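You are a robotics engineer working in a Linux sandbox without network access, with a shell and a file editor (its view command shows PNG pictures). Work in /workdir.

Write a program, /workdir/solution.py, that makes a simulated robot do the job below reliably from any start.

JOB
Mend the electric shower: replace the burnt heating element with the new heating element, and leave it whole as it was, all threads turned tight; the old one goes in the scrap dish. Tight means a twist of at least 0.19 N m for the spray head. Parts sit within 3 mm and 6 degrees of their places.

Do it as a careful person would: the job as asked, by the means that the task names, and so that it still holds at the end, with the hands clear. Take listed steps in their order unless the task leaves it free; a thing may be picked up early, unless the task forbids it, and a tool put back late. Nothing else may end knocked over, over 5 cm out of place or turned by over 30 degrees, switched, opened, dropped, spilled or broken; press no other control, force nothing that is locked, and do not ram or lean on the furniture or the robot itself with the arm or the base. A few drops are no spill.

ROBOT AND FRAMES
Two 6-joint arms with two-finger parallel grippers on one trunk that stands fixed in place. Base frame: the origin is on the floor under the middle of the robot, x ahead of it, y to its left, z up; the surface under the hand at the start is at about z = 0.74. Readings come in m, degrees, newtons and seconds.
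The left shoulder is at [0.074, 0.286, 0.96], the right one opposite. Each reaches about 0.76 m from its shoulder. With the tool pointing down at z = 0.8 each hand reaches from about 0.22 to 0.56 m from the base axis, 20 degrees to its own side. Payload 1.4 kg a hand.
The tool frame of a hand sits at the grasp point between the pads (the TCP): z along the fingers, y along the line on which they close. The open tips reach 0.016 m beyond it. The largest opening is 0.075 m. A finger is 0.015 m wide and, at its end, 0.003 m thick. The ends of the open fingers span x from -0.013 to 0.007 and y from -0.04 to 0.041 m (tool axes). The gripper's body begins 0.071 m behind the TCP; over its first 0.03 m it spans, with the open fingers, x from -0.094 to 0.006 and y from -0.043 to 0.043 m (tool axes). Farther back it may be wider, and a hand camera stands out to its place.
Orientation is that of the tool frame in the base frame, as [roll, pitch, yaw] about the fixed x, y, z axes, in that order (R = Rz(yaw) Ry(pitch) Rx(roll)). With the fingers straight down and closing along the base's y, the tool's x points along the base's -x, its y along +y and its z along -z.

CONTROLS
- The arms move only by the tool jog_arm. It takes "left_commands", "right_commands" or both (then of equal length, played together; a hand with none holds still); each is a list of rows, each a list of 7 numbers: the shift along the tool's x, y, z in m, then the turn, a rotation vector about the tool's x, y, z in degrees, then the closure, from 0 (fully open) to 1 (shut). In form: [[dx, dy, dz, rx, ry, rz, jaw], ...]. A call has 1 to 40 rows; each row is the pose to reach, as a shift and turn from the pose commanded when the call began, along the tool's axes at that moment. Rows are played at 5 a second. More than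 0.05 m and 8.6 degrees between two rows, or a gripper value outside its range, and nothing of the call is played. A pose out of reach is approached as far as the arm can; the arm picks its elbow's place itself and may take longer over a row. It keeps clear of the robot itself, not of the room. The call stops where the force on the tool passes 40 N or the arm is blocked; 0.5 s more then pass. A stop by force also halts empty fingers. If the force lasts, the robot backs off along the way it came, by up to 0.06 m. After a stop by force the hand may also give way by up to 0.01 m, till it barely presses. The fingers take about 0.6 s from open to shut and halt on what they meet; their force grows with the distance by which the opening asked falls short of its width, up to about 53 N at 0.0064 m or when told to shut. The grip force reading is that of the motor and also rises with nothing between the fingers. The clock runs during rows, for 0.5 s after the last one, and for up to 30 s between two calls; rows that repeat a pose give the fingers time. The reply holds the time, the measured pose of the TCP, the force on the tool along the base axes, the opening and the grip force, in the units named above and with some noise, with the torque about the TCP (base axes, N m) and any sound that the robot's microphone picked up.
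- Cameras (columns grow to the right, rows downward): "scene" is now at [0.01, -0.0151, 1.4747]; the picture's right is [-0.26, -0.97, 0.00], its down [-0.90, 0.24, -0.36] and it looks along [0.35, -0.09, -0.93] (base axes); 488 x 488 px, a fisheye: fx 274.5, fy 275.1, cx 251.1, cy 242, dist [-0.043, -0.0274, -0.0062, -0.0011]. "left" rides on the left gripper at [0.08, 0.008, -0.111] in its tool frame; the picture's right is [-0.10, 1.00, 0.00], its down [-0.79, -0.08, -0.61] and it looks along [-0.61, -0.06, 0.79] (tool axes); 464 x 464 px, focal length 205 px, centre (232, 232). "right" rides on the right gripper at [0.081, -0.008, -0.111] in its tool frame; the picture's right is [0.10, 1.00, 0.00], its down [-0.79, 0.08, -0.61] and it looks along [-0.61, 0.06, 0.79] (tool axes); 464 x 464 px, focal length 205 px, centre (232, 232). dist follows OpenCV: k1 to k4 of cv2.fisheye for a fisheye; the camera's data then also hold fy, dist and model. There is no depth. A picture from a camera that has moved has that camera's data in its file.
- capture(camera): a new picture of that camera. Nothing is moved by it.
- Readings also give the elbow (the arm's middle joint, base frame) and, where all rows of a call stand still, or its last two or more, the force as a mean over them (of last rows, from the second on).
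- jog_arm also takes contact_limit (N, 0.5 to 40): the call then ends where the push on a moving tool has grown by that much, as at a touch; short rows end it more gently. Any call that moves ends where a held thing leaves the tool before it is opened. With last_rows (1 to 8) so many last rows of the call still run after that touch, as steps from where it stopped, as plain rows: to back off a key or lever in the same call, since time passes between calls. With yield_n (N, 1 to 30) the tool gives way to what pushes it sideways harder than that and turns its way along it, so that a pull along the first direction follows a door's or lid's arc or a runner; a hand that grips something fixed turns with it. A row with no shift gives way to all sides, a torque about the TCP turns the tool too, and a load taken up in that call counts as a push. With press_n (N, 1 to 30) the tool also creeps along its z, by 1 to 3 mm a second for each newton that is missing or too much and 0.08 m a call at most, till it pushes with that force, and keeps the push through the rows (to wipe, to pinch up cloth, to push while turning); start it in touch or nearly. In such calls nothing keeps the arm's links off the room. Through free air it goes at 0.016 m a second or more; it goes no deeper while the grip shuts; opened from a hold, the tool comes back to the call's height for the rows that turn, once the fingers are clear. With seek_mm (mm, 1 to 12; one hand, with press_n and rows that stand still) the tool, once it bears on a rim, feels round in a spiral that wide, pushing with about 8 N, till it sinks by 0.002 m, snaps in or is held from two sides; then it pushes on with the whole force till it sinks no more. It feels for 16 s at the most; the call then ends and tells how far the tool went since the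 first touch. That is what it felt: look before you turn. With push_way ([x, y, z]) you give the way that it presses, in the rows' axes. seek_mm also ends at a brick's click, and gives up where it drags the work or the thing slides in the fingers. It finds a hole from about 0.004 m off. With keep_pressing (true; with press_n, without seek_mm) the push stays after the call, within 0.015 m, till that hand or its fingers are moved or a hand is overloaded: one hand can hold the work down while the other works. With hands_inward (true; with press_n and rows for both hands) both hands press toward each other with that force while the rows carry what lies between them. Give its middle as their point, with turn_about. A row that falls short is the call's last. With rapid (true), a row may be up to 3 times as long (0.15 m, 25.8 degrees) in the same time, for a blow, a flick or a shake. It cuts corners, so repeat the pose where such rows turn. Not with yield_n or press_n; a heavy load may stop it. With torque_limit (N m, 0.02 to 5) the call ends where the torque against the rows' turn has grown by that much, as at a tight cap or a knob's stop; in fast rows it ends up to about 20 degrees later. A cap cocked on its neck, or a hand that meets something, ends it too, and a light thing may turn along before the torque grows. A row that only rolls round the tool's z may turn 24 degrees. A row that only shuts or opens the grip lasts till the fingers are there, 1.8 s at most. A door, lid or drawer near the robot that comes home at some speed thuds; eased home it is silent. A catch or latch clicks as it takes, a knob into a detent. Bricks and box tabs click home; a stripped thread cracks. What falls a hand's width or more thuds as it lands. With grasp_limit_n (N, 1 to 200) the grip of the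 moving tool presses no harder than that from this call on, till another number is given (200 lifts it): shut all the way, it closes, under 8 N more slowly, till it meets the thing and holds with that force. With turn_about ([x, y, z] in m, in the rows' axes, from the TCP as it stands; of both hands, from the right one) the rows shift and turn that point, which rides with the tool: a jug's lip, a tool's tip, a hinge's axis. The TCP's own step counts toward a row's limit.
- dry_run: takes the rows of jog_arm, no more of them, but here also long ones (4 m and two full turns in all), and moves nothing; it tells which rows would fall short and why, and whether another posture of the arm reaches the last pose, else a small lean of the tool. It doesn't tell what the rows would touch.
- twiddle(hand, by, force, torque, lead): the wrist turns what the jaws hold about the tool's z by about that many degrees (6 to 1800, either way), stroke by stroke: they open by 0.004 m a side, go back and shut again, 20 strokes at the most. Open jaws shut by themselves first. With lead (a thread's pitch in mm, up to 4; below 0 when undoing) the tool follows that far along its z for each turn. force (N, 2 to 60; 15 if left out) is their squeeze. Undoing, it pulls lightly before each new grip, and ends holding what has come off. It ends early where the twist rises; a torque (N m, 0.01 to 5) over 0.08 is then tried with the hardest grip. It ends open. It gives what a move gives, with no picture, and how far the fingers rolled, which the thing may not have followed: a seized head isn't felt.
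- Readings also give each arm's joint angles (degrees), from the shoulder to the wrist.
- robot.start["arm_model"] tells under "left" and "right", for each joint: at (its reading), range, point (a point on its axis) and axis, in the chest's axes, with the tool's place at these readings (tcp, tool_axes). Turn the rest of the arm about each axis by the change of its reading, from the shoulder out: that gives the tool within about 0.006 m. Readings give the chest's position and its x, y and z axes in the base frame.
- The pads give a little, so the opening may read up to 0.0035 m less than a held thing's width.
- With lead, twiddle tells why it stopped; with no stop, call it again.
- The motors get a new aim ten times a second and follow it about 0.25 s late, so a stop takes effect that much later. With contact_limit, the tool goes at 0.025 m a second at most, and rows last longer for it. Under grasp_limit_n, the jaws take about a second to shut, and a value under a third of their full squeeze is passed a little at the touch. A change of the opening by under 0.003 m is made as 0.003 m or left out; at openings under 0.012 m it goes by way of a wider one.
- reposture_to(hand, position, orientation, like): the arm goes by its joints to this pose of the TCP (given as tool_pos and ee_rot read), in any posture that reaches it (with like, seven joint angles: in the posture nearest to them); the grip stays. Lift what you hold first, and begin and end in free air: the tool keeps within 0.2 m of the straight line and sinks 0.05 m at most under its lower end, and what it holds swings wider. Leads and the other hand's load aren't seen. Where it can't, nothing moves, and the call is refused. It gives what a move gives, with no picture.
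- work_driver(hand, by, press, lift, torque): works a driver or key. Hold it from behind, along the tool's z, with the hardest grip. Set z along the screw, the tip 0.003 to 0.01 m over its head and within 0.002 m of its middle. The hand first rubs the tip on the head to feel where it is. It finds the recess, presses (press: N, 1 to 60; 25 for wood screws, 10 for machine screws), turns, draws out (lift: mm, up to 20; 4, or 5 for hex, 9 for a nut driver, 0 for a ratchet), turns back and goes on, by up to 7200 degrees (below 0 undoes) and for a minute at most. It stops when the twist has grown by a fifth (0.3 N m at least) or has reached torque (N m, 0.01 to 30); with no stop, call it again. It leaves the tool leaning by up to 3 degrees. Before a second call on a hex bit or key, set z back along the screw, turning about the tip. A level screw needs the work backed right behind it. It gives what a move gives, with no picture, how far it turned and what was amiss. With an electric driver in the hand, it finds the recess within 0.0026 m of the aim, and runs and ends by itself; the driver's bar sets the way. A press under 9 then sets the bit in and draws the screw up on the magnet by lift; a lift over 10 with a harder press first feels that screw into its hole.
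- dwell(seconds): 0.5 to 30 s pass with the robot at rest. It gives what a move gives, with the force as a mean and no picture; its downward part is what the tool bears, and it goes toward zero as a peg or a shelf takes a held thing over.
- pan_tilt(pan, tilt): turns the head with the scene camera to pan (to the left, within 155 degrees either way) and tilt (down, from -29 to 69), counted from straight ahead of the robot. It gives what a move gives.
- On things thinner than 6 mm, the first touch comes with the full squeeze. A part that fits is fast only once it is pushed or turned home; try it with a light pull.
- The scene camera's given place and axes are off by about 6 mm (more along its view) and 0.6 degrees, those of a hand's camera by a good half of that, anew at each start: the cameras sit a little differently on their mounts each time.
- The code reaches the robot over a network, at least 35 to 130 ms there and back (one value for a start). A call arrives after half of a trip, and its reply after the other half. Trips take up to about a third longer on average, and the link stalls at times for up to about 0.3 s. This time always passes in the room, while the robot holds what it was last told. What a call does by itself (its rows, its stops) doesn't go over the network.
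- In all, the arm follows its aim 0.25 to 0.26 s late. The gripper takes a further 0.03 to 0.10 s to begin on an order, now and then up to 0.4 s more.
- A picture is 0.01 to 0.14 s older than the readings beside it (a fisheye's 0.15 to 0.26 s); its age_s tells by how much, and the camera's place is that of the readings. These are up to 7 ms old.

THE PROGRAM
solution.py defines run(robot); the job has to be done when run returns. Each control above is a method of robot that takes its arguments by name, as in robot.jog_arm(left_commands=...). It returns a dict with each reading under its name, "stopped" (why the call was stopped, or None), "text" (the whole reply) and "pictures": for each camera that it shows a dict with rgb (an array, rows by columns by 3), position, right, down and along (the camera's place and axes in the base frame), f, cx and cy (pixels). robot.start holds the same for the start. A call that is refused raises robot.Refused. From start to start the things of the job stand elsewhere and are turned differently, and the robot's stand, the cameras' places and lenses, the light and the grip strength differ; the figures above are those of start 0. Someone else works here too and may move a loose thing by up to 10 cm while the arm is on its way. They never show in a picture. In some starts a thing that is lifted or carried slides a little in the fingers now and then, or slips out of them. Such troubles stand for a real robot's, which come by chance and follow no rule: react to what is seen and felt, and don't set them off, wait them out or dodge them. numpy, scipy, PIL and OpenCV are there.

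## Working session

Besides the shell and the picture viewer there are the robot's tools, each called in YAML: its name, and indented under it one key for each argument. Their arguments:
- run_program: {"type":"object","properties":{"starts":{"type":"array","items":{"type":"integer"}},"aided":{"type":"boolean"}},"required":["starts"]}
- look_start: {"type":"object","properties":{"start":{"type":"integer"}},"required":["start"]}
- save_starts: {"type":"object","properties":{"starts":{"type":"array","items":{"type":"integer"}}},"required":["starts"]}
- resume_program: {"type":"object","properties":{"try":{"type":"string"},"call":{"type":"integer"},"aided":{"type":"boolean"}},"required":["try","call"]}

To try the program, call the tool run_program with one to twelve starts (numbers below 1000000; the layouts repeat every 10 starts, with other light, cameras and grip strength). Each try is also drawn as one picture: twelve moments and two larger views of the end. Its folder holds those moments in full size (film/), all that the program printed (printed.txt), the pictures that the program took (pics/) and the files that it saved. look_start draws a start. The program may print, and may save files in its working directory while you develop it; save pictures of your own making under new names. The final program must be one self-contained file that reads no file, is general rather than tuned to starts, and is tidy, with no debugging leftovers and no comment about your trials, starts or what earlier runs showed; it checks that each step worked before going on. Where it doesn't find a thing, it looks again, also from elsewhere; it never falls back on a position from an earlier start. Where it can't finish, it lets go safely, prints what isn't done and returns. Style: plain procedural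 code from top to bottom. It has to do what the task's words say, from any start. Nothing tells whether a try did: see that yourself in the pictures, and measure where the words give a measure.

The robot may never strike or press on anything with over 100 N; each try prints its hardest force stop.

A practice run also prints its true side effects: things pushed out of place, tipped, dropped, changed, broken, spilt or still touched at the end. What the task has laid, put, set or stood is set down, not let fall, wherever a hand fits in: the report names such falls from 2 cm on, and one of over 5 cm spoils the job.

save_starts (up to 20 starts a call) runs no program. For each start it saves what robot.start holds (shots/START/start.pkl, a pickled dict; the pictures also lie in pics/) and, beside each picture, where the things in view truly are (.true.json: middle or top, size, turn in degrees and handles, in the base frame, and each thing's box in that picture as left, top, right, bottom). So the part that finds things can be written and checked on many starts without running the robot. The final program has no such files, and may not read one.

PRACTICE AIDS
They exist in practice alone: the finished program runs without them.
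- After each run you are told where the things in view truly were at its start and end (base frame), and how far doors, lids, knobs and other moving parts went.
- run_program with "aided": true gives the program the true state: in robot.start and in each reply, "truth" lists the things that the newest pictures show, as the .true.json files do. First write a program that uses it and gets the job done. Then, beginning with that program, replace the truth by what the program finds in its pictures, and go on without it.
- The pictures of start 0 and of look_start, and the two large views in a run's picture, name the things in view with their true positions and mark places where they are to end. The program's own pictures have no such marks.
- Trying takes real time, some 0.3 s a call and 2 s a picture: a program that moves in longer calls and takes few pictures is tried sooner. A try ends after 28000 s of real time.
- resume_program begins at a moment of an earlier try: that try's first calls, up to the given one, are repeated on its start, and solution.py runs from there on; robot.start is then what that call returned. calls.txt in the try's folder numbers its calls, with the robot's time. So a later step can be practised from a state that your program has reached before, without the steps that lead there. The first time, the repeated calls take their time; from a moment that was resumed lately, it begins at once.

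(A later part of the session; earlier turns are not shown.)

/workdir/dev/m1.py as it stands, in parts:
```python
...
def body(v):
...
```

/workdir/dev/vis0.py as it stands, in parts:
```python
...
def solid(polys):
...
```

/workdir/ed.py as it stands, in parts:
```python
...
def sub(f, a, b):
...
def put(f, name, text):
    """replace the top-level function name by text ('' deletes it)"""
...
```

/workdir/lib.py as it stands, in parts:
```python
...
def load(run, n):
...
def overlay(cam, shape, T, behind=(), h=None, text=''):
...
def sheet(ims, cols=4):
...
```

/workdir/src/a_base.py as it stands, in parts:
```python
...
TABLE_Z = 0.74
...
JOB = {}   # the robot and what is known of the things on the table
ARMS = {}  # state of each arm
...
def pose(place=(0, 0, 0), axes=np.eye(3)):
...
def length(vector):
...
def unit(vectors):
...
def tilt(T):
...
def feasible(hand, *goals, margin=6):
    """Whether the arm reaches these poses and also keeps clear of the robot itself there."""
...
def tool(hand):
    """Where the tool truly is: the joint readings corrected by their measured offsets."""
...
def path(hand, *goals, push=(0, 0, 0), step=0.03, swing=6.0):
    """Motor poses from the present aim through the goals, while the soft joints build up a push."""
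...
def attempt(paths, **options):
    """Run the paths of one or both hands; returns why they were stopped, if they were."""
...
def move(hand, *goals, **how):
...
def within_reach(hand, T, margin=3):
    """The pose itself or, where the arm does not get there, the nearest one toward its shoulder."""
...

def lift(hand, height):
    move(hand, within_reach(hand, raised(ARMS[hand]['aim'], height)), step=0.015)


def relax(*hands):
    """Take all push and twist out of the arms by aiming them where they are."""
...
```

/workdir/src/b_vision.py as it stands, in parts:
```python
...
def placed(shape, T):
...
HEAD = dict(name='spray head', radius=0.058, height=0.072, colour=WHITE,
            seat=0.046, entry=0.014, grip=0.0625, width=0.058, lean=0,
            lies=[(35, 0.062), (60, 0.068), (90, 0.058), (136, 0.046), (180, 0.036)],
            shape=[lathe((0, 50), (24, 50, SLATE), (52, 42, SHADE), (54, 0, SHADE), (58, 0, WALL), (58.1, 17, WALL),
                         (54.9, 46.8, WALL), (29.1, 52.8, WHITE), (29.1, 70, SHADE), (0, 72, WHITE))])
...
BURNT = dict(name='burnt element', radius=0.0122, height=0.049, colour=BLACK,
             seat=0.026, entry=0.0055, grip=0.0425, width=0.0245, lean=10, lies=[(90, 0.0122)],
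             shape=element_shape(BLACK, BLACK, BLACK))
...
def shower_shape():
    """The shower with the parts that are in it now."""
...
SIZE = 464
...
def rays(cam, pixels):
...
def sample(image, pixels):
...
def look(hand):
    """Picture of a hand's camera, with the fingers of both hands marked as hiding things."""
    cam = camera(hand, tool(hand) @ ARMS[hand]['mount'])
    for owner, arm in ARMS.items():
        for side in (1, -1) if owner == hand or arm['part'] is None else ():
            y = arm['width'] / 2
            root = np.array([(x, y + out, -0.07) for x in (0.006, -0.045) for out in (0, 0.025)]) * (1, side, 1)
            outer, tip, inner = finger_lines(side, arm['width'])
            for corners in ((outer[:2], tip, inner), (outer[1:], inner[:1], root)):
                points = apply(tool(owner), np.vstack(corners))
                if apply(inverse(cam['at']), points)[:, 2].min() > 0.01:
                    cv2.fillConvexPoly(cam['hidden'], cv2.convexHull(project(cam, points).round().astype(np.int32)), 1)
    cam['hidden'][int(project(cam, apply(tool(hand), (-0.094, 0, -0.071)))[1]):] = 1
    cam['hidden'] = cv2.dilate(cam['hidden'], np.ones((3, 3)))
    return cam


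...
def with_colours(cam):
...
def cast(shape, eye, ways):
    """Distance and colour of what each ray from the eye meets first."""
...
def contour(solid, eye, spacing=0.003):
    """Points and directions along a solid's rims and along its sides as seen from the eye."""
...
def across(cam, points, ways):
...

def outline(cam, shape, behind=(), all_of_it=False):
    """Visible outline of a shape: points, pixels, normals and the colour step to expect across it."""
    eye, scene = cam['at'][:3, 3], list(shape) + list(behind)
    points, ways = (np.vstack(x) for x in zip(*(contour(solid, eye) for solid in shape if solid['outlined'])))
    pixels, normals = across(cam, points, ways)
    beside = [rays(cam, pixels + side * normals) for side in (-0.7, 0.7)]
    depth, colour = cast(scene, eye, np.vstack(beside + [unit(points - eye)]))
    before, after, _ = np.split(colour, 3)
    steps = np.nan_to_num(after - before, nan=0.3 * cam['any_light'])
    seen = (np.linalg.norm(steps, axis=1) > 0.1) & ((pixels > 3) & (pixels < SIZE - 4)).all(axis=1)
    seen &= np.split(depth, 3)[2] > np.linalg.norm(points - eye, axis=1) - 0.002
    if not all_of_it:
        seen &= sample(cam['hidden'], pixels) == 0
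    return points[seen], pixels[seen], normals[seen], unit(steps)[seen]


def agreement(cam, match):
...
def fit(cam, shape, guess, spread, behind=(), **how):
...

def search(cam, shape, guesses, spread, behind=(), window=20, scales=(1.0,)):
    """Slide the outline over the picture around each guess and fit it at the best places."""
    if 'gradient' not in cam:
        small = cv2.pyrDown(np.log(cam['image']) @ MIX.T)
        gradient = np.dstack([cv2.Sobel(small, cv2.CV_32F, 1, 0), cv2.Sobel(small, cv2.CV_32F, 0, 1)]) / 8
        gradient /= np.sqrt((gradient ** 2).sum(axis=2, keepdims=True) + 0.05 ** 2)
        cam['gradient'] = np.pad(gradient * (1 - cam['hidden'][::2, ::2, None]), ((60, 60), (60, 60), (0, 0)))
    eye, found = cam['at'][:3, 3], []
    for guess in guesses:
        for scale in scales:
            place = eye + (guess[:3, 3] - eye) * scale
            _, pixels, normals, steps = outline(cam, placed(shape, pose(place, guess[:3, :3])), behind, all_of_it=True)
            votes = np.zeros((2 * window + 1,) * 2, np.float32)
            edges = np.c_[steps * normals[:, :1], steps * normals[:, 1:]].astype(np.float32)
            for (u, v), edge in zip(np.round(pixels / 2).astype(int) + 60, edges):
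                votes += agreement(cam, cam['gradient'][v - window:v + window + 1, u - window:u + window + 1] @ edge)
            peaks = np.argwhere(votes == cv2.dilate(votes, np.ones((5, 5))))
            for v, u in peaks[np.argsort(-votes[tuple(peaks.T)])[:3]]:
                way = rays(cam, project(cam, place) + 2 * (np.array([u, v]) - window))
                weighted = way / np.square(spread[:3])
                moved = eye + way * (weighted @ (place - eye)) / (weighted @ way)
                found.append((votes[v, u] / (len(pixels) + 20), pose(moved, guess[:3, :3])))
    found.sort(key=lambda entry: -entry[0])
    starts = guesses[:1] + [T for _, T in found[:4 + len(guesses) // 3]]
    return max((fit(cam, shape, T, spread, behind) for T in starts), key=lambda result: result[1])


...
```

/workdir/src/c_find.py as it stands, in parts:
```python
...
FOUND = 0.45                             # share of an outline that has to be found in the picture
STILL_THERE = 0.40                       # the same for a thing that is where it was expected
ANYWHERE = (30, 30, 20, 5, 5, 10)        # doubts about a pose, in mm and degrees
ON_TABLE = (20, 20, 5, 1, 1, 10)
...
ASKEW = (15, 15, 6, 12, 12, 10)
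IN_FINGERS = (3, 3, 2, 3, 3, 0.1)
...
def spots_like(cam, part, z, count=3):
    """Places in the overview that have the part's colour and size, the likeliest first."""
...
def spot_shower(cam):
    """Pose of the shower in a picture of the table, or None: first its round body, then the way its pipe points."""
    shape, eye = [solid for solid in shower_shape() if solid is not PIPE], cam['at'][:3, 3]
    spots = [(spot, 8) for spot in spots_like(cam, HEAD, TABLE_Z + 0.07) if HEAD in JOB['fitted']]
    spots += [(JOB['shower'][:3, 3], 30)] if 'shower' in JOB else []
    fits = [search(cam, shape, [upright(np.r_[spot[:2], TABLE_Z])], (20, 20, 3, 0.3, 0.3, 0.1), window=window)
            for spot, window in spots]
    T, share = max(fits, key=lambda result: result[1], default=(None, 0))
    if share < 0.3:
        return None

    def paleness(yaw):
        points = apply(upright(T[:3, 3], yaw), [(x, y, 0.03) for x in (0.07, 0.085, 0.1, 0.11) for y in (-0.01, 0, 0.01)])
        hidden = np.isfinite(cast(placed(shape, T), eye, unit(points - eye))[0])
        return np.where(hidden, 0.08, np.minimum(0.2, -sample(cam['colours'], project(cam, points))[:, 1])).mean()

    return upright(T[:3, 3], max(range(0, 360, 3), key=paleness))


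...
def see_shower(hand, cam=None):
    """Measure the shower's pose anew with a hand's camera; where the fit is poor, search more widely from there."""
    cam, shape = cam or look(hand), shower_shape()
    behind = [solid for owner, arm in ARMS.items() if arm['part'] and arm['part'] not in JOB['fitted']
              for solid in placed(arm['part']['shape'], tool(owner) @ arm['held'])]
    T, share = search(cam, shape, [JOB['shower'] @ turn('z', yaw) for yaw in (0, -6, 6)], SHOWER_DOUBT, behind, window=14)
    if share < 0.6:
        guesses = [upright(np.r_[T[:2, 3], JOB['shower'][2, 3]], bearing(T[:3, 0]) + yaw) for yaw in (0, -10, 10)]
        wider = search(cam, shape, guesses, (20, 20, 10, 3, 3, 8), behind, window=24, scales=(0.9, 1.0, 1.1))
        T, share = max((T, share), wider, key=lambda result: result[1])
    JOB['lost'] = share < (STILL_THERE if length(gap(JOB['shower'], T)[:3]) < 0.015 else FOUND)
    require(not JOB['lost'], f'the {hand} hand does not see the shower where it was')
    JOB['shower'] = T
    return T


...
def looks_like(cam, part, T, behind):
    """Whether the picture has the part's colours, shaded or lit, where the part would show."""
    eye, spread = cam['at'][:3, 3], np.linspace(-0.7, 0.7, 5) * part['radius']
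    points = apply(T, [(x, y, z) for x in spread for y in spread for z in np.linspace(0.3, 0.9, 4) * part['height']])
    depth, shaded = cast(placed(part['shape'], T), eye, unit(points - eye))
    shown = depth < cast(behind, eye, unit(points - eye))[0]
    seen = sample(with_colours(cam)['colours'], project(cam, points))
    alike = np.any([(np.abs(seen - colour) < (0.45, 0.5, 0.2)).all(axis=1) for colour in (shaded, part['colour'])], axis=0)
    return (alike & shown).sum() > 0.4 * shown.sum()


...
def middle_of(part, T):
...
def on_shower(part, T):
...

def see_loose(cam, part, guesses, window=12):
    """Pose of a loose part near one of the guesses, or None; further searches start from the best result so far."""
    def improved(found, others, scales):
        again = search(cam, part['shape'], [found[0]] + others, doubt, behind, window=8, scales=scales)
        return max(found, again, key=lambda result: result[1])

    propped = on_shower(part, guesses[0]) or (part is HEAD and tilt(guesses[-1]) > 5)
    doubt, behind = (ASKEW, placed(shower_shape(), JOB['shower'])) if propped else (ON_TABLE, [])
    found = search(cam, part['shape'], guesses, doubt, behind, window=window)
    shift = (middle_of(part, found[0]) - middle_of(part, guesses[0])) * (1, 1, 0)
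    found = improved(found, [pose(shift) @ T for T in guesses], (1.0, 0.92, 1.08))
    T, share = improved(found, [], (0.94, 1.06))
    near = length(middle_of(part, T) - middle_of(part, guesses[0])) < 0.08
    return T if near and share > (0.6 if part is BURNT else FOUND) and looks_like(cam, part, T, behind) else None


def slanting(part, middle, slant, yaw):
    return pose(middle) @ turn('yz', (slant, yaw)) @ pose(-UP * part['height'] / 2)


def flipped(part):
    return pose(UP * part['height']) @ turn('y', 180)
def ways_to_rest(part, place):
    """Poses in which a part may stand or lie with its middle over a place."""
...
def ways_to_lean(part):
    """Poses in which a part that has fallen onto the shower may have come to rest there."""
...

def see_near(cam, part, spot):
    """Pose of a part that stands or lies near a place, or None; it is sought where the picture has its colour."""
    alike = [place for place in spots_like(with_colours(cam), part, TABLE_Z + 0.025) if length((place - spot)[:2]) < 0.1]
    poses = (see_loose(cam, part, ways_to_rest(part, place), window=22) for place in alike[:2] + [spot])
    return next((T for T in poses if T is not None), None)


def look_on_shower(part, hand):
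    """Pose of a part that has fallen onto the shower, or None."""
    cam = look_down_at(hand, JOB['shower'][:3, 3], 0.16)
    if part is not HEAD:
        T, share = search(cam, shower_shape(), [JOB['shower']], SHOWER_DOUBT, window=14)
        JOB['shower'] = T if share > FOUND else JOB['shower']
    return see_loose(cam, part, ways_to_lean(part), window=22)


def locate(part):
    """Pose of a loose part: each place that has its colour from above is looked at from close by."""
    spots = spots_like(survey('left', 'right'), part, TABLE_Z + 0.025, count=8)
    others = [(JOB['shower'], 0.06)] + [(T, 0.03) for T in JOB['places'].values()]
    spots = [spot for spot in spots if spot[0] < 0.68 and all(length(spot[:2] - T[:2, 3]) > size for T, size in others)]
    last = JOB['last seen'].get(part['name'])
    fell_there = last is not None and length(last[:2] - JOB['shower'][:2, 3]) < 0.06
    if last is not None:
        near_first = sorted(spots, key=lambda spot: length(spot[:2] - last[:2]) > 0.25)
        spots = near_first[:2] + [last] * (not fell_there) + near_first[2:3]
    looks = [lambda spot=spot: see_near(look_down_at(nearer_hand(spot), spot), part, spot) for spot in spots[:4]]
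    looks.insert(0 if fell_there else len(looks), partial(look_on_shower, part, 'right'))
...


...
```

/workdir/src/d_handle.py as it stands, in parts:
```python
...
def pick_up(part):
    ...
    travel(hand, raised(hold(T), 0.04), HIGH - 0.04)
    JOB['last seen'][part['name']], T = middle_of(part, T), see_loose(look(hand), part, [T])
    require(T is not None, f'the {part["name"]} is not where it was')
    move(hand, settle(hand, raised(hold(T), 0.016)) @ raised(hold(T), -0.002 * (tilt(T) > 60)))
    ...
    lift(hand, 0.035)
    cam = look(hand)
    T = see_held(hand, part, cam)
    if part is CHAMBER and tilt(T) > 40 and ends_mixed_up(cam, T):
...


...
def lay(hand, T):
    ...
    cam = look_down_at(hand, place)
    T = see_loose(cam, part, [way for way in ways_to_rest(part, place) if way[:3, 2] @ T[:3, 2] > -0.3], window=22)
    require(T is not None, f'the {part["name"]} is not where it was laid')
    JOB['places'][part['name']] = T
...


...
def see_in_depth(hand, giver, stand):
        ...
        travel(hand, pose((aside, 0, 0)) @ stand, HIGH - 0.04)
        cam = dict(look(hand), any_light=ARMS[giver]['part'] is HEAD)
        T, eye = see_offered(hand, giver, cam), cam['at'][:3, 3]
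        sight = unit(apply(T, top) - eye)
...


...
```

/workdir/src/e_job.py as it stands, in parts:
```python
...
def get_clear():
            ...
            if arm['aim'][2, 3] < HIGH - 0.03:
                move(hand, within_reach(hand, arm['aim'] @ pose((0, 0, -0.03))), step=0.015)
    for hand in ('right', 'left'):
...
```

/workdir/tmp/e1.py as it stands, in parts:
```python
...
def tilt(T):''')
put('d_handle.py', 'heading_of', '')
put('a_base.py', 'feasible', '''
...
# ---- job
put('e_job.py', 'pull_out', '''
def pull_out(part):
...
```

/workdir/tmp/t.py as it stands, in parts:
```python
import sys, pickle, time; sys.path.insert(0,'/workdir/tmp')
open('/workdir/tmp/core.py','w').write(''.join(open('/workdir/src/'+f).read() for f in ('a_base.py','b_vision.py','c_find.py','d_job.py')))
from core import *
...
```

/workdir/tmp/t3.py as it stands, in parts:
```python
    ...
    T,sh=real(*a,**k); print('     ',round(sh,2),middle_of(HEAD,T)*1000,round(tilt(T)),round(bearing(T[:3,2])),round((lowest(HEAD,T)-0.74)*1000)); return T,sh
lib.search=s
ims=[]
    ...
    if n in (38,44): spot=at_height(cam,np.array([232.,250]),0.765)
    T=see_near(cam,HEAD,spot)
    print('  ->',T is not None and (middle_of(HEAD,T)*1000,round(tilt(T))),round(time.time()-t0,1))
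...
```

View /workdir/tmp/m.png

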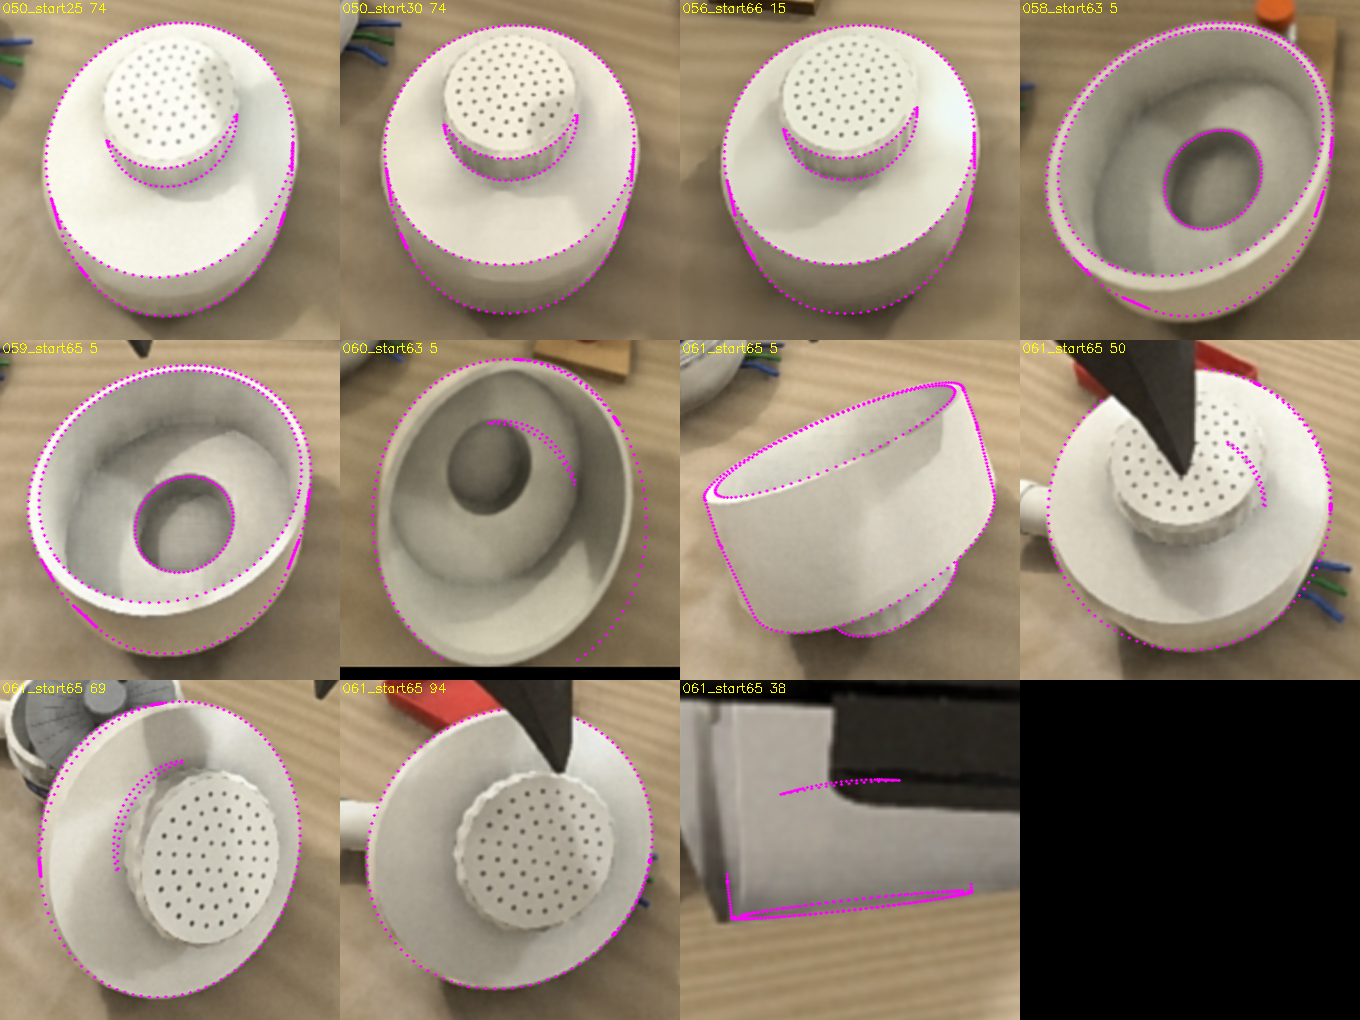

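```bash
cd /workdir && cp -r src tmp/src_v9a && python3 - <<'E'
from ed import *
put('b_vision.py','outline','''def outline(cam, shape, behind=(), all_of_it=False):
    """Visible outline of a shape: points, pixels, normals and the colour step to expect across it."""
    eye, scene = cam['at'][:3, 3], list(shape) + list(behind)
    points, ways = (np.vstack(x) for x in zip(*(contour(solid, eye) for solid in shape if solid['outlined'])))
    pixels, normals = across(cam, points, ways)
    beside = [rays(cam, pixels + side * normals) for side in (-0.7, 0.7)]
    depth, colour = (np.split(x, 3) for x in cast(scene, eye, np.vstack(beside + [unit(points - eye)])))
    steps = np.nan_to_num(colour[1] - colour[0])
    if cam['any_light']:
        steps[(np.abs(np.minimum(depth[1], 9) - np.minimum(depth[0], 9)) > 0.01) & (steps[:, 0] == 0), 0] = 0.3
    seen = (np.linalg.norm(steps, axis=1) > 0.1) & ((pixels > 3) & (pixels < SIZE - 4)).all(axis=1)
    seen &= depth[2] > np.linalg.norm(points - eye, axis=1) - 0.002
    if not all_of_it:
        seen &= sample(cam['hidden'], pixels) == 0
    return points[seen], pixels[seen], normals[seen], unit(steps)[seen]
''')
put('c_find.py','see_loose','''def see_loose(cam, part, guesses, window=12):
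    """Pose of a loose part near one of the guesses and the share of its outline that shows, or None and zero.

    Further searches start from the best result so far.
    """
    def improved(found, others, scales):
        again = search(cam, part['shape'], [found[0]] + others, doubt, behind, window=8, scales=scales)
        return best_of(found, again)

    propped = on_shower(part, guesses[0]) or (part is HEAD and tilt(guesses[-1]) > 5)
    doubt, behind = (ASKEW, placed(shower_shape(), JOB['shower'])) if propped else (ON_TABLE, [])
    cam = dict(cam, any_light=propped and part is HEAD)
    found = search(cam, part['shape'], guesses, doubt, behind, window=window)
    shift = (middle_of(part, found[0]) - middle_of(part, guesses[0])) * (1, 1, 0)
    found = improved(found, [pose(shift) @ T for T in guesses], (1.0, 0.92, 1.08))
    T, share = improved(found, [], (0.94, 1.06))
    near = length(middle_of(part, T) - middle_of(part, guesses[0])) < 0.08
    if near and share > (SURE if part is BURNT else FOUND) and looks_like(cam, part, T, behind):
        return T, share
    return None, 0
''')
put('c_find.py','see_near','''def see_near(cam, part, spot):
    """Pose of a part that stands or lies near a place, or None; it is sought where the picture has its colour."""
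    alike = [place for place in spots_like(with_colours(cam), part, TABLE_Z + 0.025) if length((place - spot)[:2]) < 0.1]
    found = None, 0
    for place in alike[:2] + [spot]:
        if found[1] < SURE or part is HEAD:
            found = best_of(found, see_loose(cam, part, ways_to_rest(part, place), window=22))
    return found[0]
''')
sub('c_find.py',"return see_loose(cam, part, ways_to_lean(part), window=22)","return see_loose(cam, part, ways_to_lean(part), window=22)[0]")
sub('d_handle.py',"see_loose(look(hand), part, [T])\n","see_loose(look(hand), part, [T])[0]\n")
sub('d_handle.py',"    T = see_loose(cam, part, [way for way in ways_to_rest(part, place) if way[:3, 2] @ T[:3, 2] > -0.3], window=22)\n","    T, _ = see_loose(cam, part, [way for way in ways_to_rest(part, place) if way[:3, 2] @ T[:3, 2] > -0.3], window=22)\n")
sub('c_find.py',"STILL_THERE = 0.40 ","SURE = 0.60                              # the same for a search to end at once\nSTILL_THERE = 0.40 ")
sub('c_find.py',"    if share < 0.6:\n        guesses = [upright","    if share < SURE:\n        guesses = [upright")
sub('c_find.py',"    if share < 0.6:\n        sight","    if share < SURE:\n        sight")
sub('c_find.py',"T, share = max((T, share), wider, key=lambda result: result[1])","T, share = best_of((T, share), wider)")
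sub('c_find.py',"T, share = max(fits, key=lambda result: result[1], default=(None, 0))","T, share = best_of((None, 0), *fits)")
sub('b_vision.py',"    return max((fit(cam, shape, T, spread, behind) for T in starts), key=lambda result: result[1])","    return best_of(*(fit(cam, shape, T, spread, behind) for T in starts))")
sub('b_vision.py',"def search(cam,","def best_of(*fits):\n    return max(fits, key=lambda result: result[1])\n\n\ndef search(cam,")
E
sed -i 's/^lib.search=s/#lib.search=s/' tmp/t3.py; python3 - < tmp/t3.py
```

```text
050_start25 74 [0.379, -0.219, 0.776] 0
  -> (array([ 381.1, -227.1,  774.5]), 0) 9.8
050_start30 74 [0.365, -0.214, 0.776] 0
  -> (array([ 357.8, -214. ,  774.3]), 0) 9.5
056_start66 15 [0.306, -0.28, 0.776] 0
  -> (array([ 315. , -281.4,  773.3]), 0) 9.6
058_start63 5 [0.373, -0.249, 0.776] 180
  -> (array([ 370.4, -251.2,  773.2]), 180) 10.1
059_start65 5 [0.289, -0.274, 0.776] 179
  -> (array([ 285.5, -272.1,  773.7]), 179) 10.1
060_start63 5 [0.313, -0.238, 0.786] 136
  -> (array([ 310.1, -238.9,  783.5]), 137) 10.0
061_start65 5 [0.32, -0.228, 0.786] 136
  -> (array([ 317.6, -225.2,  784.3]), 136) 10.4
061_start65 50 [0.378, -0.057, 0.825] 23
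  -> (array([426.3, -24.1, 769.1]), 78) 9.7
061_start65 69 [0.361, -0.132, 0.806] 45
  -> (array([ 357.5, -128.7,  805.5]), 45) 10.5
061_start65 94 [0.384, -0.072, 0.811] 50
  -> (array([380.2, -67. , 811. ]), 49) 10.2
061_start65 38 [0.378, -0.057, 0.825] 23
  -> False 5.2
061_start65 44 [0.378, -0.057, 0.825] 23
  -> False 5.3
```

View /workdir/tmp/m.png

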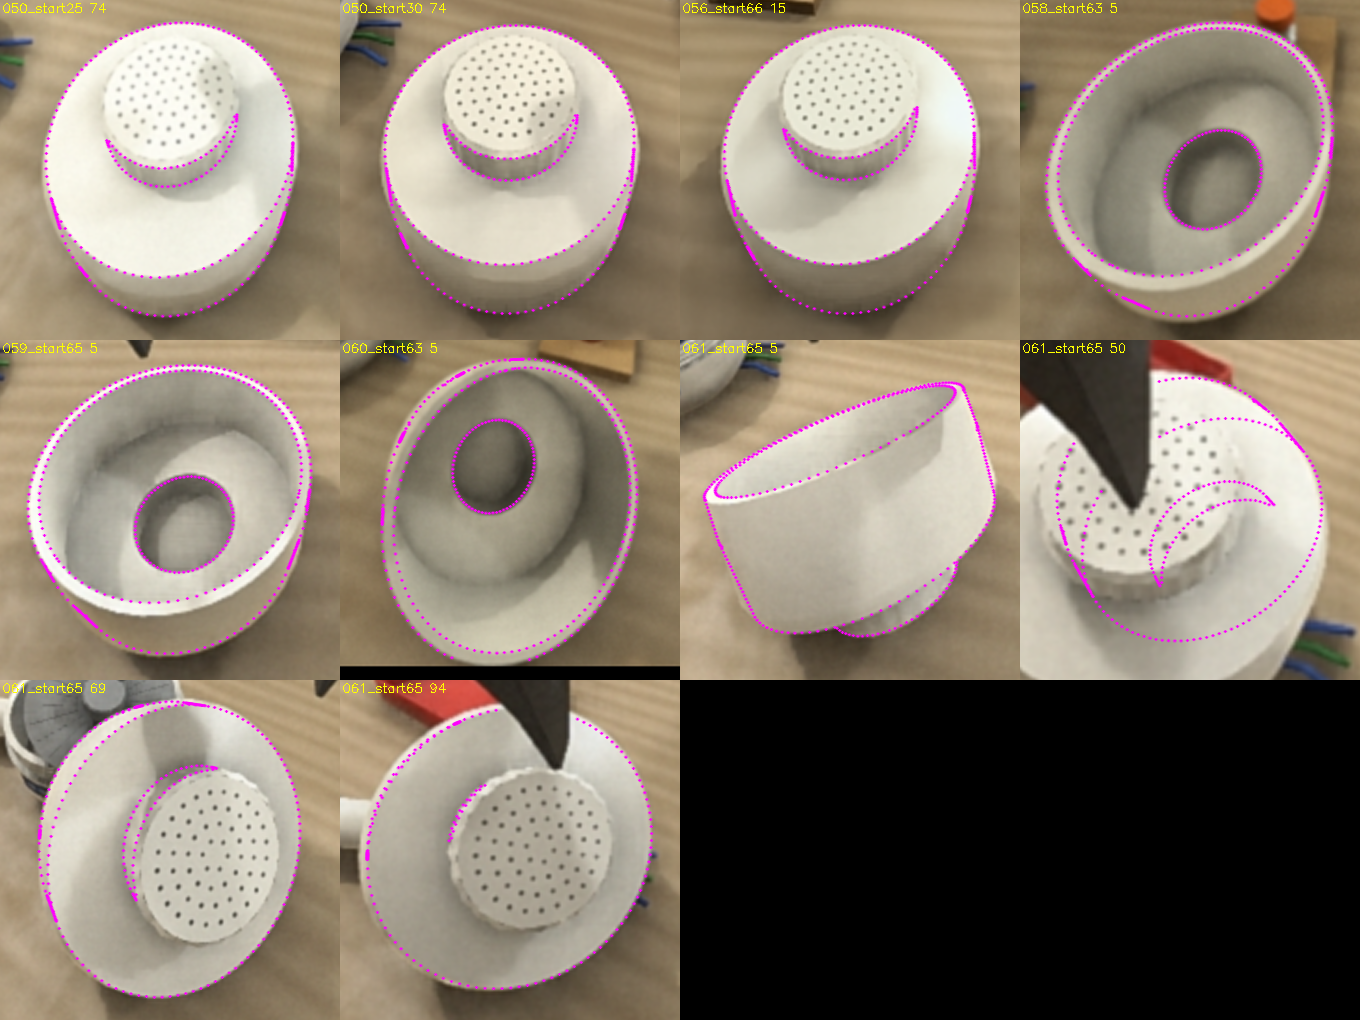

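```bash
cd /workdir && python3 - <<'E'
from ed import *
put('c_find.py','see_near','''def see_near(cam, part, spot):
    """Pose of a part that stands or lies near a place, or None; it is sought where the picture has its colour."""
    alike = [place for place in spots_like(with_colours(cam), part, TABLE_Z + 0.025) if length((place - spot)[:2]) < 0.1]
    by_shower, found = length(spot[:2] - JOB['shower'][:2, 3]) < 0.11, (None, 0)
    for guesses in [ways_to_rest(part, place) for place in alike[:2] + [spot]] + [ways_to_lean(part)] * by_shower:
        if found[1] < SURE or part is HEAD:
            found = best_of(found, see_loose(cam, part, guesses, window=22))
    return found[0]
''')
sub('c_find.py','''        near_first = sorted(spots, key=lambda spot: length(spot[:2] - last[:2]) > 0.25)
        spots = near_first[:2] + [last] * (not fell_there) + near_first[2:3]
''','''        far = [spot for spot in spots if length(spot[:2] - last[:2]) > 0.25]
        near = [spot for spot in spots if length(spot[:2] - last[:2]) <= 0.25]
        spots = near[:2] + [last] * (not fell_there) + far[:2] + near[2:]
''')
sub('c_find.py',"for spot in spots[:4]]","for spot in spots[:5]]")
put('a_base.py','lift','''def lift(hand, height):
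    """Raise the hand, and move it ahead as well where the arm would meet the robot's body."""
    goals = [within_reach(hand, pose((ahead, 0, height)) @ ARMS[hand]['aim']) for ahead in (0, 0.03, 0.06, 0.09)]
    move(hand, next((goal for goal in goals if feasible(hand, goal, margin=3)), goals[0]), step=0.015)
''')
sub('e_job.py',"                move(hand, within_reach(hand, arm['aim'] @ pose((0, 0, -0.03))), step=0.015)","                attempt({hand: path(hand, within_reach(hand, arm['aim'] @ pose((0, 0, -0.03))), step=0.015)})")
E
python3 - < tmp/t3.py | tail -10; python3 vs.py 061_start65 17-23
```

```text
061_start65 50 [0.378, -0.057, 0.825] 23
  -> (array([426.3, -24.1, 769.1]), 78) 12.8
061_start65 69 [0.361, -0.132, 0.806] 45
  -> (array([ 357.5, -128.7,  805.5]), 45) 13.6
061_start65 94 [0.384, -0.072, 0.811] 50
  -> (array([380.2, -66.9, 811. ]), 49) 12.1
061_start65 38 [0.378, -0.057, 0.825] 23
  -> False 4.9
061_start65 44 [0.378, -0.057, 0.825] 23
  -> False 5.0
```

View /workdir/tmp/m.png

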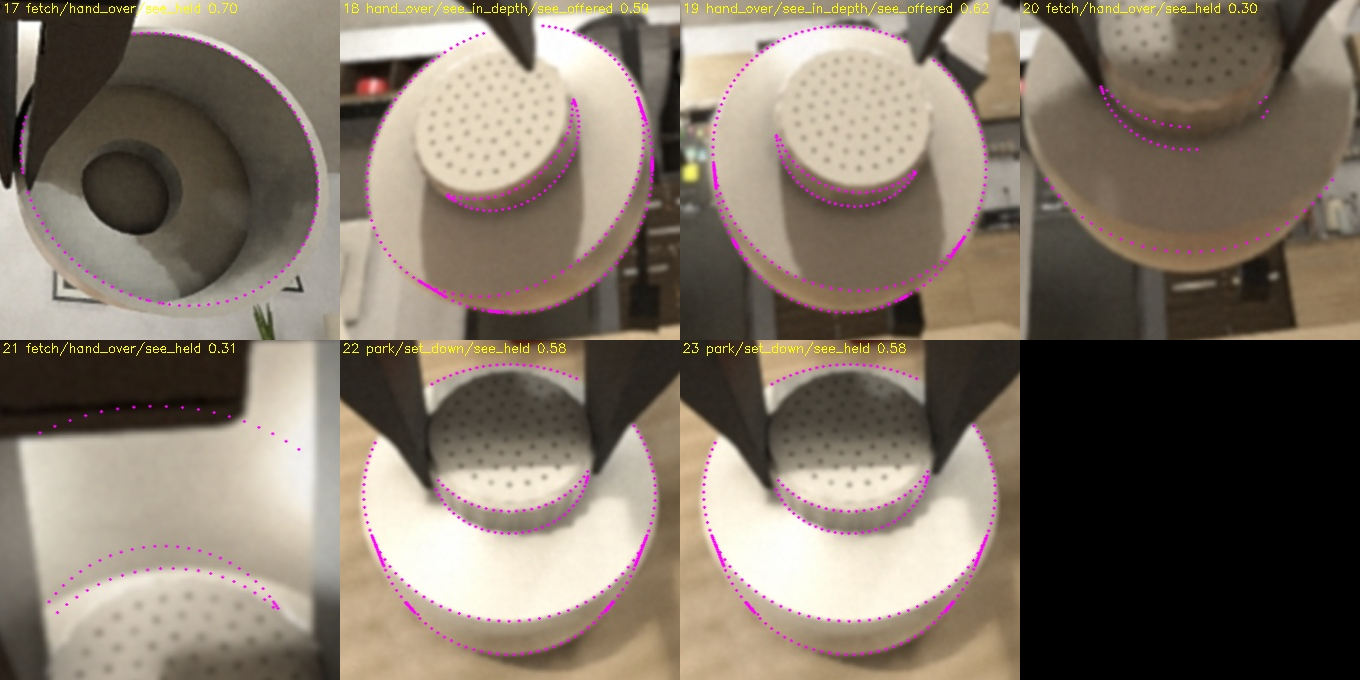

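```bash
cd /workdir && python3 - <<'E'
from ed import *
sub('c_find.py',"    return (alike & shown).sum() > 0.4 * shown.sum()","    return (alike & shown).sum() > 0.4 * shown.sum() and (shown.mean() > 0.7 or part is not HEAD)")
sub('d_handle.py',"        cam = dict(look(hand), any_light=ARMS[giver]['part'] is HEAD)\n","        cam = look(hand)\n")
sub('b_vision.py',"""    for owner, arm in ARMS.items():
        for side in (1, -1) if""","""    for owner, arm in ARMS.items():
        cam['any_light'] |= arm['part'] is HEAD and tilt(tool(owner) @ arm['held']) > 20
        for side in (1, -1) if""")
E
python3 - < tmp/t3.py | tail -10; cat > tmp/t4.py <<'E'
from lib import *
ims=[]
for n in (11,16,17,18,20):
    cam,d=load('061_start65',n); cam['any_light']=True
    g=d['T'] if n!=20 else load('061_start65',19)[1]['T']
    T,sh=search(cam,HEAD['shape'],[g],IN_FINGERS,window=6)
    print(sh,T[:3,3]*1000,tilt(T)); ims.append(overlay(cam,HEAD['shape'],T))
sheet(ims,3)
E
python3 - < tmp/t4.py
```

```text
061_start65 50 [0.378, -0.057, 0.825] 23
  -> (array([374. , -54.6, 826.3]), 23) 13.2
061_start65 69 [0.361, -0.132, 0.806] 45
  -> (array([ 357.5, -128.7,  805.5]), 45) 14.0
061_start65 94 [0.384, -0.072, 0.811] 50
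  -> (array([380.2, -66.9, 811. ]), 49) 13.7
061_start65 38 [0.378, -0.057, 0.825] 23
  -> False 5.7
061_start65 44 [0.378, -0.057, 0.825] 23
  -> False 6.0
0.6877068253622627 [ 331.  -206.1  844.1] 135.9414566166831
0.781343359172823 [ 326.3 -262.6  843.9] 177.13497618589614
0.658374358536028 [502.1 -13.1 940.3] 80.52474141331805
0.5438266581464383 [500.8 -12.9 932.5] 79.94645854017399
0.5860879693398919 [501.4 -15.3 934.1] 79.7903216721129
```

View /workdir/tmp/m.png

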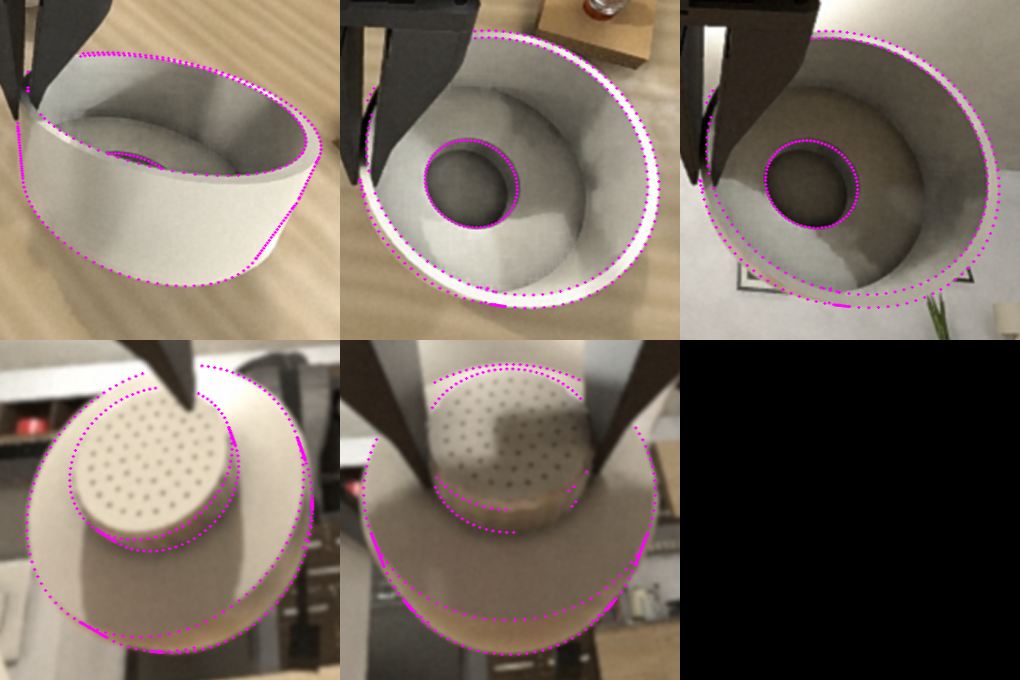

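```bash
cd /workdir && rm -rf runs/049_* && python3 mk.py from=056_start63:5,056_start65:5,056_start67:5,056_start70:5 last=5 exp=tmp/x8.py
```

```text
resume 056_start63 call 94
resume 056_start65 call 95
resume 056_start67 call 94
resume 056_start70 call 97
```

resume_program:
  try: "056_start63"
  call: 94
  aided: true

```text
start 63: the program ran to its end; ended at 374 s after 133 calls; force stops 0; side effects: wj spray is still touched; picture: runs/062_start63/film.png
truly, at the start (base frame, m): electric shower middle [0.504, -0.083, 0.77], turned -94.0 degrees; new heating element middle [0.464, -0.263, 0.771], turned -89.0 degrees; spray head middle [0.503, -0.101, 0.822], turned -94.0 degrees; scrap dish top [0.486, 0.239, 0.744], turned -64.0 degrees; card holder middle [0.464, -0.263, 0.747], turned -89.0 degrees; scrap dish middle [0.486, 0.239, 0.752], turned -64.0 degrees
truly, at the end (base frame, m): electric shower middle [0.378, -0.022, 0.77], turned -73.0 degrees; baffle plate middle [0.383, -0.039, 0.828], turned -74.0 degrees; new heating element middle [0.464, -0.263, 0.771], turned -89.0 degrees; heating chamber middle [0.383, -0.039, 0.793], turned -73.0 degrees; spray head middle [0.32, -0.246, 0.808], turned -31.0 degrees; scrap dish top [0.486, 0.239, 0.744], turned -64.0 degrees; card holder middle [0.464, -0.263, 0.747], turned -89.0 degrees; scrap dish middle [0.486, 0.239, 0.752], turned -64.0 degrees
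The shower is mended.
DROP 0.06 -83 (array([ -65., -138.,   46.]), 136)
Trouble in the step "recover": the spray head is not to be found
Trouble in the step "recover": a move was stopped: out of reach
Trouble in the step "recover": a move was stopped: out of reach
```

resume_program:
  try: "056_start67"
  call: 94
  aided: true

```text
start 67: the program ran to its end; ended at 408 s after 204 calls; force stops 0; side effects: wj spray is still touched; picture: runs/063_start67/film.png
truly, at the start (base frame, m): electric shower middle [0.508, -0.085, 0.77], turned -103.0 degrees; new heating element middle [0.488, -0.265, 0.771], turned -115.0 degrees; spray head middle [0.505, -0.102, 0.822], turned -103.0 degrees; scrap dish top [0.482, 0.206, 0.744], turned -78.0 degrees; card holder middle [0.488, -0.265, 0.747], turned -115.0 degrees; scrap dish middle [0.482, 0.206, 0.752], turned -78.0 degrees
truly, at the end (base frame, m): electric shower middle [0.374, -0.021, 0.77], turned -73.0 degrees; baffle plate middle [0.379, -0.039, 0.828], turned -75.0 degrees; new heating element middle [0.488, -0.265, 0.771], turned -115.0 degrees; heating chamber middle [0.379, -0.038, 0.793], turned -73.0 degrees; spray head middle [0.317, -0.264, 0.812], turned 135.0 degrees; scrap dish top [0.482, 0.206, 0.744], turned -78.0 degrees; card holder middle [0.488, -0.265, 0.747], turned -115.0 degrees; scrap dish middle [0.482, 0.206, 0.752], turned -78.0 degrees
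truly, parts that move: kitchen light switch slides from 0 (shut) to 4 (open) mm: -0 at the start, -0 to -0 on the way, -0 at the end
The shower is mended.
DROP 0.06 -122 (array([-137.,  -92.,   44.]), 136)
  recovered in 96
DROP 0.08 -84 (array([   7., -202.,   34.]), 180)
Trouble in the step "recover": a move was stopped: out of reach
Trouble in the step "recover": a move was stopped: out of reach
Trouble in the step "recover": a move was stopped: out of reach
```

resume_program:
  try: "056_start70"
  call: 97
  aided: true

```text
start 70: the program ran to its end; ended at 398 s after 195 calls; force stops 0; side effects: wj spray is still touched; picture: runs/064_start70/film.png
truly, at the start (base frame, m): electric shower middle [0.537, -0.132, 0.77], turned -80.0 degrees; new heating element middle [0.512, -0.335, 0.771], turned -67.0 degrees; spray head middle [0.54, -0.15, 0.822], turned -80.0 degrees; scrap dish top [0.483, 0.173, 0.744], turned -76.0 degrees; scrap dish middle [0.483, 0.173, 0.752], turned -76.0 degrees; card holder middle [0.512, -0.335, 0.747], turned -67.0 degrees
truly, at the end (base frame, m): electric shower middle [0.376, -0.026, 0.77], turned -73.0 degrees; baffle plate middle [0.382, -0.043, 0.828], turned -72.0 degrees; new heating element middle [0.513, -0.335, 0.771], turned -67.0 degrees; heating chamber middle [0.381, -0.043, 0.793], turned -73.0 degrees; spray head middle [0.321, -0.269, 0.808], turned 116.0 degrees; scrap dish top [0.483, 0.173, 0.744], turned -76.0 degrees; card holder middle [0.513, -0.335, 0.747], turned -67.0 degrees; scrap dish middle [0.483, 0.173, 0.752], turned -76.0 degrees
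truly, parts that move: kitchen light switch slides from 0 (shut) to 4 (open) mm: -0 at the start, -0 to -0 on the way, -0 at the end
The shower is mended.
DROP 0.1 -124 (array([-111., -175.,   39.]), 171)
  recovered in 93
DROP 0.06 -95 (array([  43., -254.,   35.]), 180)
Trouble in the step "recover": a move was stopped: out of reach
Trouble in the step "recover": a move was stopped: out of reach
Trouble in the step "recover": a move was stopped: out of reach
```

```bash
cd /workdir && for r in 062_start63 063_start67 064_start70; do echo "#### $r"; grep -B7 -m1 "TROUBLE recover a move" runs/$r/log.txt | sed 's/F\[.*\] w/w/' | cut -c1-330; done; echo; grep -B40 -m1 "TROUBLE" runs/062_start63/log.txt | grep "^v\|dry" | cut -c1-130
```

```text
#### 062_start63
  #214 t358 close_on/grip/jaws r n1 p[311.7 233.8 818.2] lag[1.6 3.3 7.9][ 0.7 -0.6 -0.1] w0.0559 
  #216 t359 fetch/pick_up/lift r n3 p[308.6 224.9 836. ] lag[-1.4 -5.4 -9.5][-1.4  0.5 -0.1] w0.0559 
v61 fetch/pick_up/see_held share 0.49 [313.1 223.7 763.3] yaw177.2 tilt[1.5 0.7]
v62 fetch/pick_up/see_held share 0.49 [313.1 223.7 763.3] yaw177.2 tilt[1.5 0.6]
   lean 45.68378357247402 63.9431406605204
  #218 t366 park/set_down/carry r n30 p[ 313.6 -245.5  922.4] lag[-3.4 -0.8  0.9][-0.1  0.9 -0.1] w0.0559 
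  #219 t368 park/set_down/carry r n5 p[ 315.  -244.1  843.5] lag[-3.3  0.2 15.6][-0.1  1.  -0.1] w0.0559 right hand out of reach, approached as far as the arm can: row 5 (row 5: the arm would meet the robot's body; short by 0.013 m and 0.0 degrees)
TROUBLE recover a move was stopped: out of reach
#### 063_start67
  #277 t386 close_on/grip/jaws r n1 p[310.4 237.6 817.4] lag[1.4 3.3 3. ][ 0.3 -0.2  0.1] w0.0568 
  #279 t387 fetch/pick_up/lift r n3 p[307.7 230.6 837.9] lag[ -1.3  -3.7 -11.7][-1.3  0.5  0.1] w0.0568 
v55 fetch/pick_up/see_held share 0.57 [317.4 229.7 768.4] yaw177.6 tilt[1.1 0.1]
v56 fetch/pick_up/see_held share 0.56 [317.4 229.7 768.4] yaw177.6 tilt[1.1 0.1]
   lean 45.67289552302992 64.94069416084629
  #281 t394 park/set_down/carry r n30 p[ 314.5 -261.8  939.4] lag[-1.1  2.6 -0.6][-0.3  0.3 -0.1] w0.0568 
  #282 t396 park/set_down/carry r n6 p[ 314.8 -262.6  845. ] lag[-2.5  1.6 17.7][-0.2  0.7 -0.1] w0.0568 right hand out of reach, approached as far as the arm can: row 6 (row 6: the arm would meet the robot's body; short by 0.02 m and 0.0 degrees)
TROUBLE recover a move was stopped: out of reach
#### 064_start70
  #271 t375 close_on/grip/jaws r n1 p[320.2 247.  824.3] lag[-0.3  1.8  5.9][ 0.3 -0.2 -0.1] w0.056 
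  #273 t377 fetch/pick_up/lift r n3 p[316.7 239.6 840.6] lag[ -3.7  -5.4 -12.9][-1.7  0.7 -0.1] w0.056 
v53 fetch/pick_up/see_held share 0.60 [317.6 239.5 763.6] yaw-152.5 tilt[1.  0.4]
v54 fetch/pick_up/see_held share 0.60 [317.6 239.5 763.6] yaw-152.5 tilt[1.  0.4]
   lean 45.36586363452502 66.79706676186119
  #275 t384 park/set_down/carry r n30 p[ 316.4 -251.   940.6] lag[-2.7 -0.6 -2.7][-0.3  0.7 -0.2] w0.056 
  #276 t386 park/set_down/carry r n7 p[ 317.4 -271.3  848.2] lag[-2.7 -1.2 16.8][-0.1  0.9 -0.2] w0.056 right hand out of reach, approached as far as the arm can: row 7 (row 7: the arm would meet the robot's body; short by 0.018 m and 0.0 degrees)
TROUBLE recover a move was stopped: out of reach

v13 see_near/see_loose/improved share 0.31 [410.5  63.9 782.7] yaw-160.8 tilt[-54.6 -17.2]
v14 locate/see_near/see_loose share 0.31 [368.2 -37.2 794. ] yaw119.7 tilt[-25.1  41.7]
v15 see_near/see_loose/improved share 0.42 [401.3 -25.5 758.1] yaw-159.0 tilt[-33.2  -6.7]
v16 see_near/see_loose/improved share 0.56 [405.5 -50.7 746.5] yaw-158.8 tilt[-36.7  -9.5]
v17 locate/see_near/see_loose share 0.38 [372.4 -42.4 787. ] yaw120.7 tilt[-13.1  30.1]
v18 see_near/see_loose/improved share 0.48 [380.  -49.5 768.7] yaw120.8 tilt[-12.   30.1]
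v19 see_near/see_loose/improved share 0.47 [390.3 -41.  749.5] yaw120.7 tilt[-10.7  28.4]
v20 locate/see_near/see_loose share 0.32 [375.7 -71.5 774.1] yaw-119.4 tilt[-17.7 -20.7]
v21 see_near/see_loose/improved share 0.45 [393.6 -35.5 759.8] yaw177.4 tilt[-30.6 -15.3]
v22 see_near/see_loose/improved share 0.50 [397.5 -28.  743.1] yaw177.7 tilt[-27.8 -18.5]
v23 locate/see_near/see_loose share 0.36 [377.9 -44.  784.3] yaw-149.9 tilt[-29.2 -16.4]
v24 see_near/see_loose/improved share 0.50 [389.3 -35.  764.4] yaw-151.6 tilt[-24.9 -23.6]
v25 see_near/see_loose/improved share 0.61 [395.4 -28.9 749.2] yaw-151.7 tilt[-25.6 -23.9]
v26 locate/see_near/see_loose share 0.28 [ 567.7 -569.8  779.7] yaw0.1 tilt[36.7 -0.4]
v27 see_near/see_loose/improved share 0.30 [ 583.9 -574.3  766.6] yaw0.1 tilt[37.7 -0.5]
v28 see_near/see_loose/improved share 0.32 [ 594.  -582.7  759.3] yaw-0.2 tilt[37.5  1. ]
v29 locate/see_near/see_loose share 0.32 [ 640.5 -491.   816.6] yaw0.0 tilt[-34.3   0.1]
v30 see_near/see_loose/improved share 0.32 [ 641.8 -491.6  815.6] yaw0.0 tilt[-34.3   0.1]
v31 see_near/see_loose/improved share 0.32 [ 642.  -491.7  815.4] yaw0.0 tilt[-34.3   0. ]
v32 locate/see_near/see_loose share 0.23 [ 439.2 -350.4  796.3] yaw177.5 tilt[-48.1  -8.3]
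v33 see_near/see_loose/improved share 0.24 [ 439.4 -349.5  794.3] yaw177.8 tilt[-47.  -9.]
v34 see_near/see_loose/improved share 0.26 [ 450.  -345.1  785.4] yaw177.7 tilt[-46.1 -10.7]
v35 locate/look_on_shower/see_loose share 0.35 [380.  -37.4 790.7] yaw-119.5 tilt[-13.  -12.5]
v36 look_on_shower/see_loose/improved share 0.41 [380.5 -32.4 766.6] yaw-119.6 tilt[-12.3 -14.2]
v37 look_on_shower/see_loose/improved share 0.65 [396.3 -29.7 749.6] yaw-118.7 tilt[-18.6 -13.4]
v38 locate/look_on_shower/see_loose share 0.35 [379.4 -53.4 789. ] yaw120.3 tilt[-9.1 20.3]
v39 look_on_shower/see_loose/improved share 0.46 [379.2 -50.5 756.7] yaw-0.5 tilt[33.   2.8]
v40 look_on_shower/see_loose/improved share 0.59 [382.  -54.9 752. ] yaw-0.8 tilt[31.4  4.6]
```

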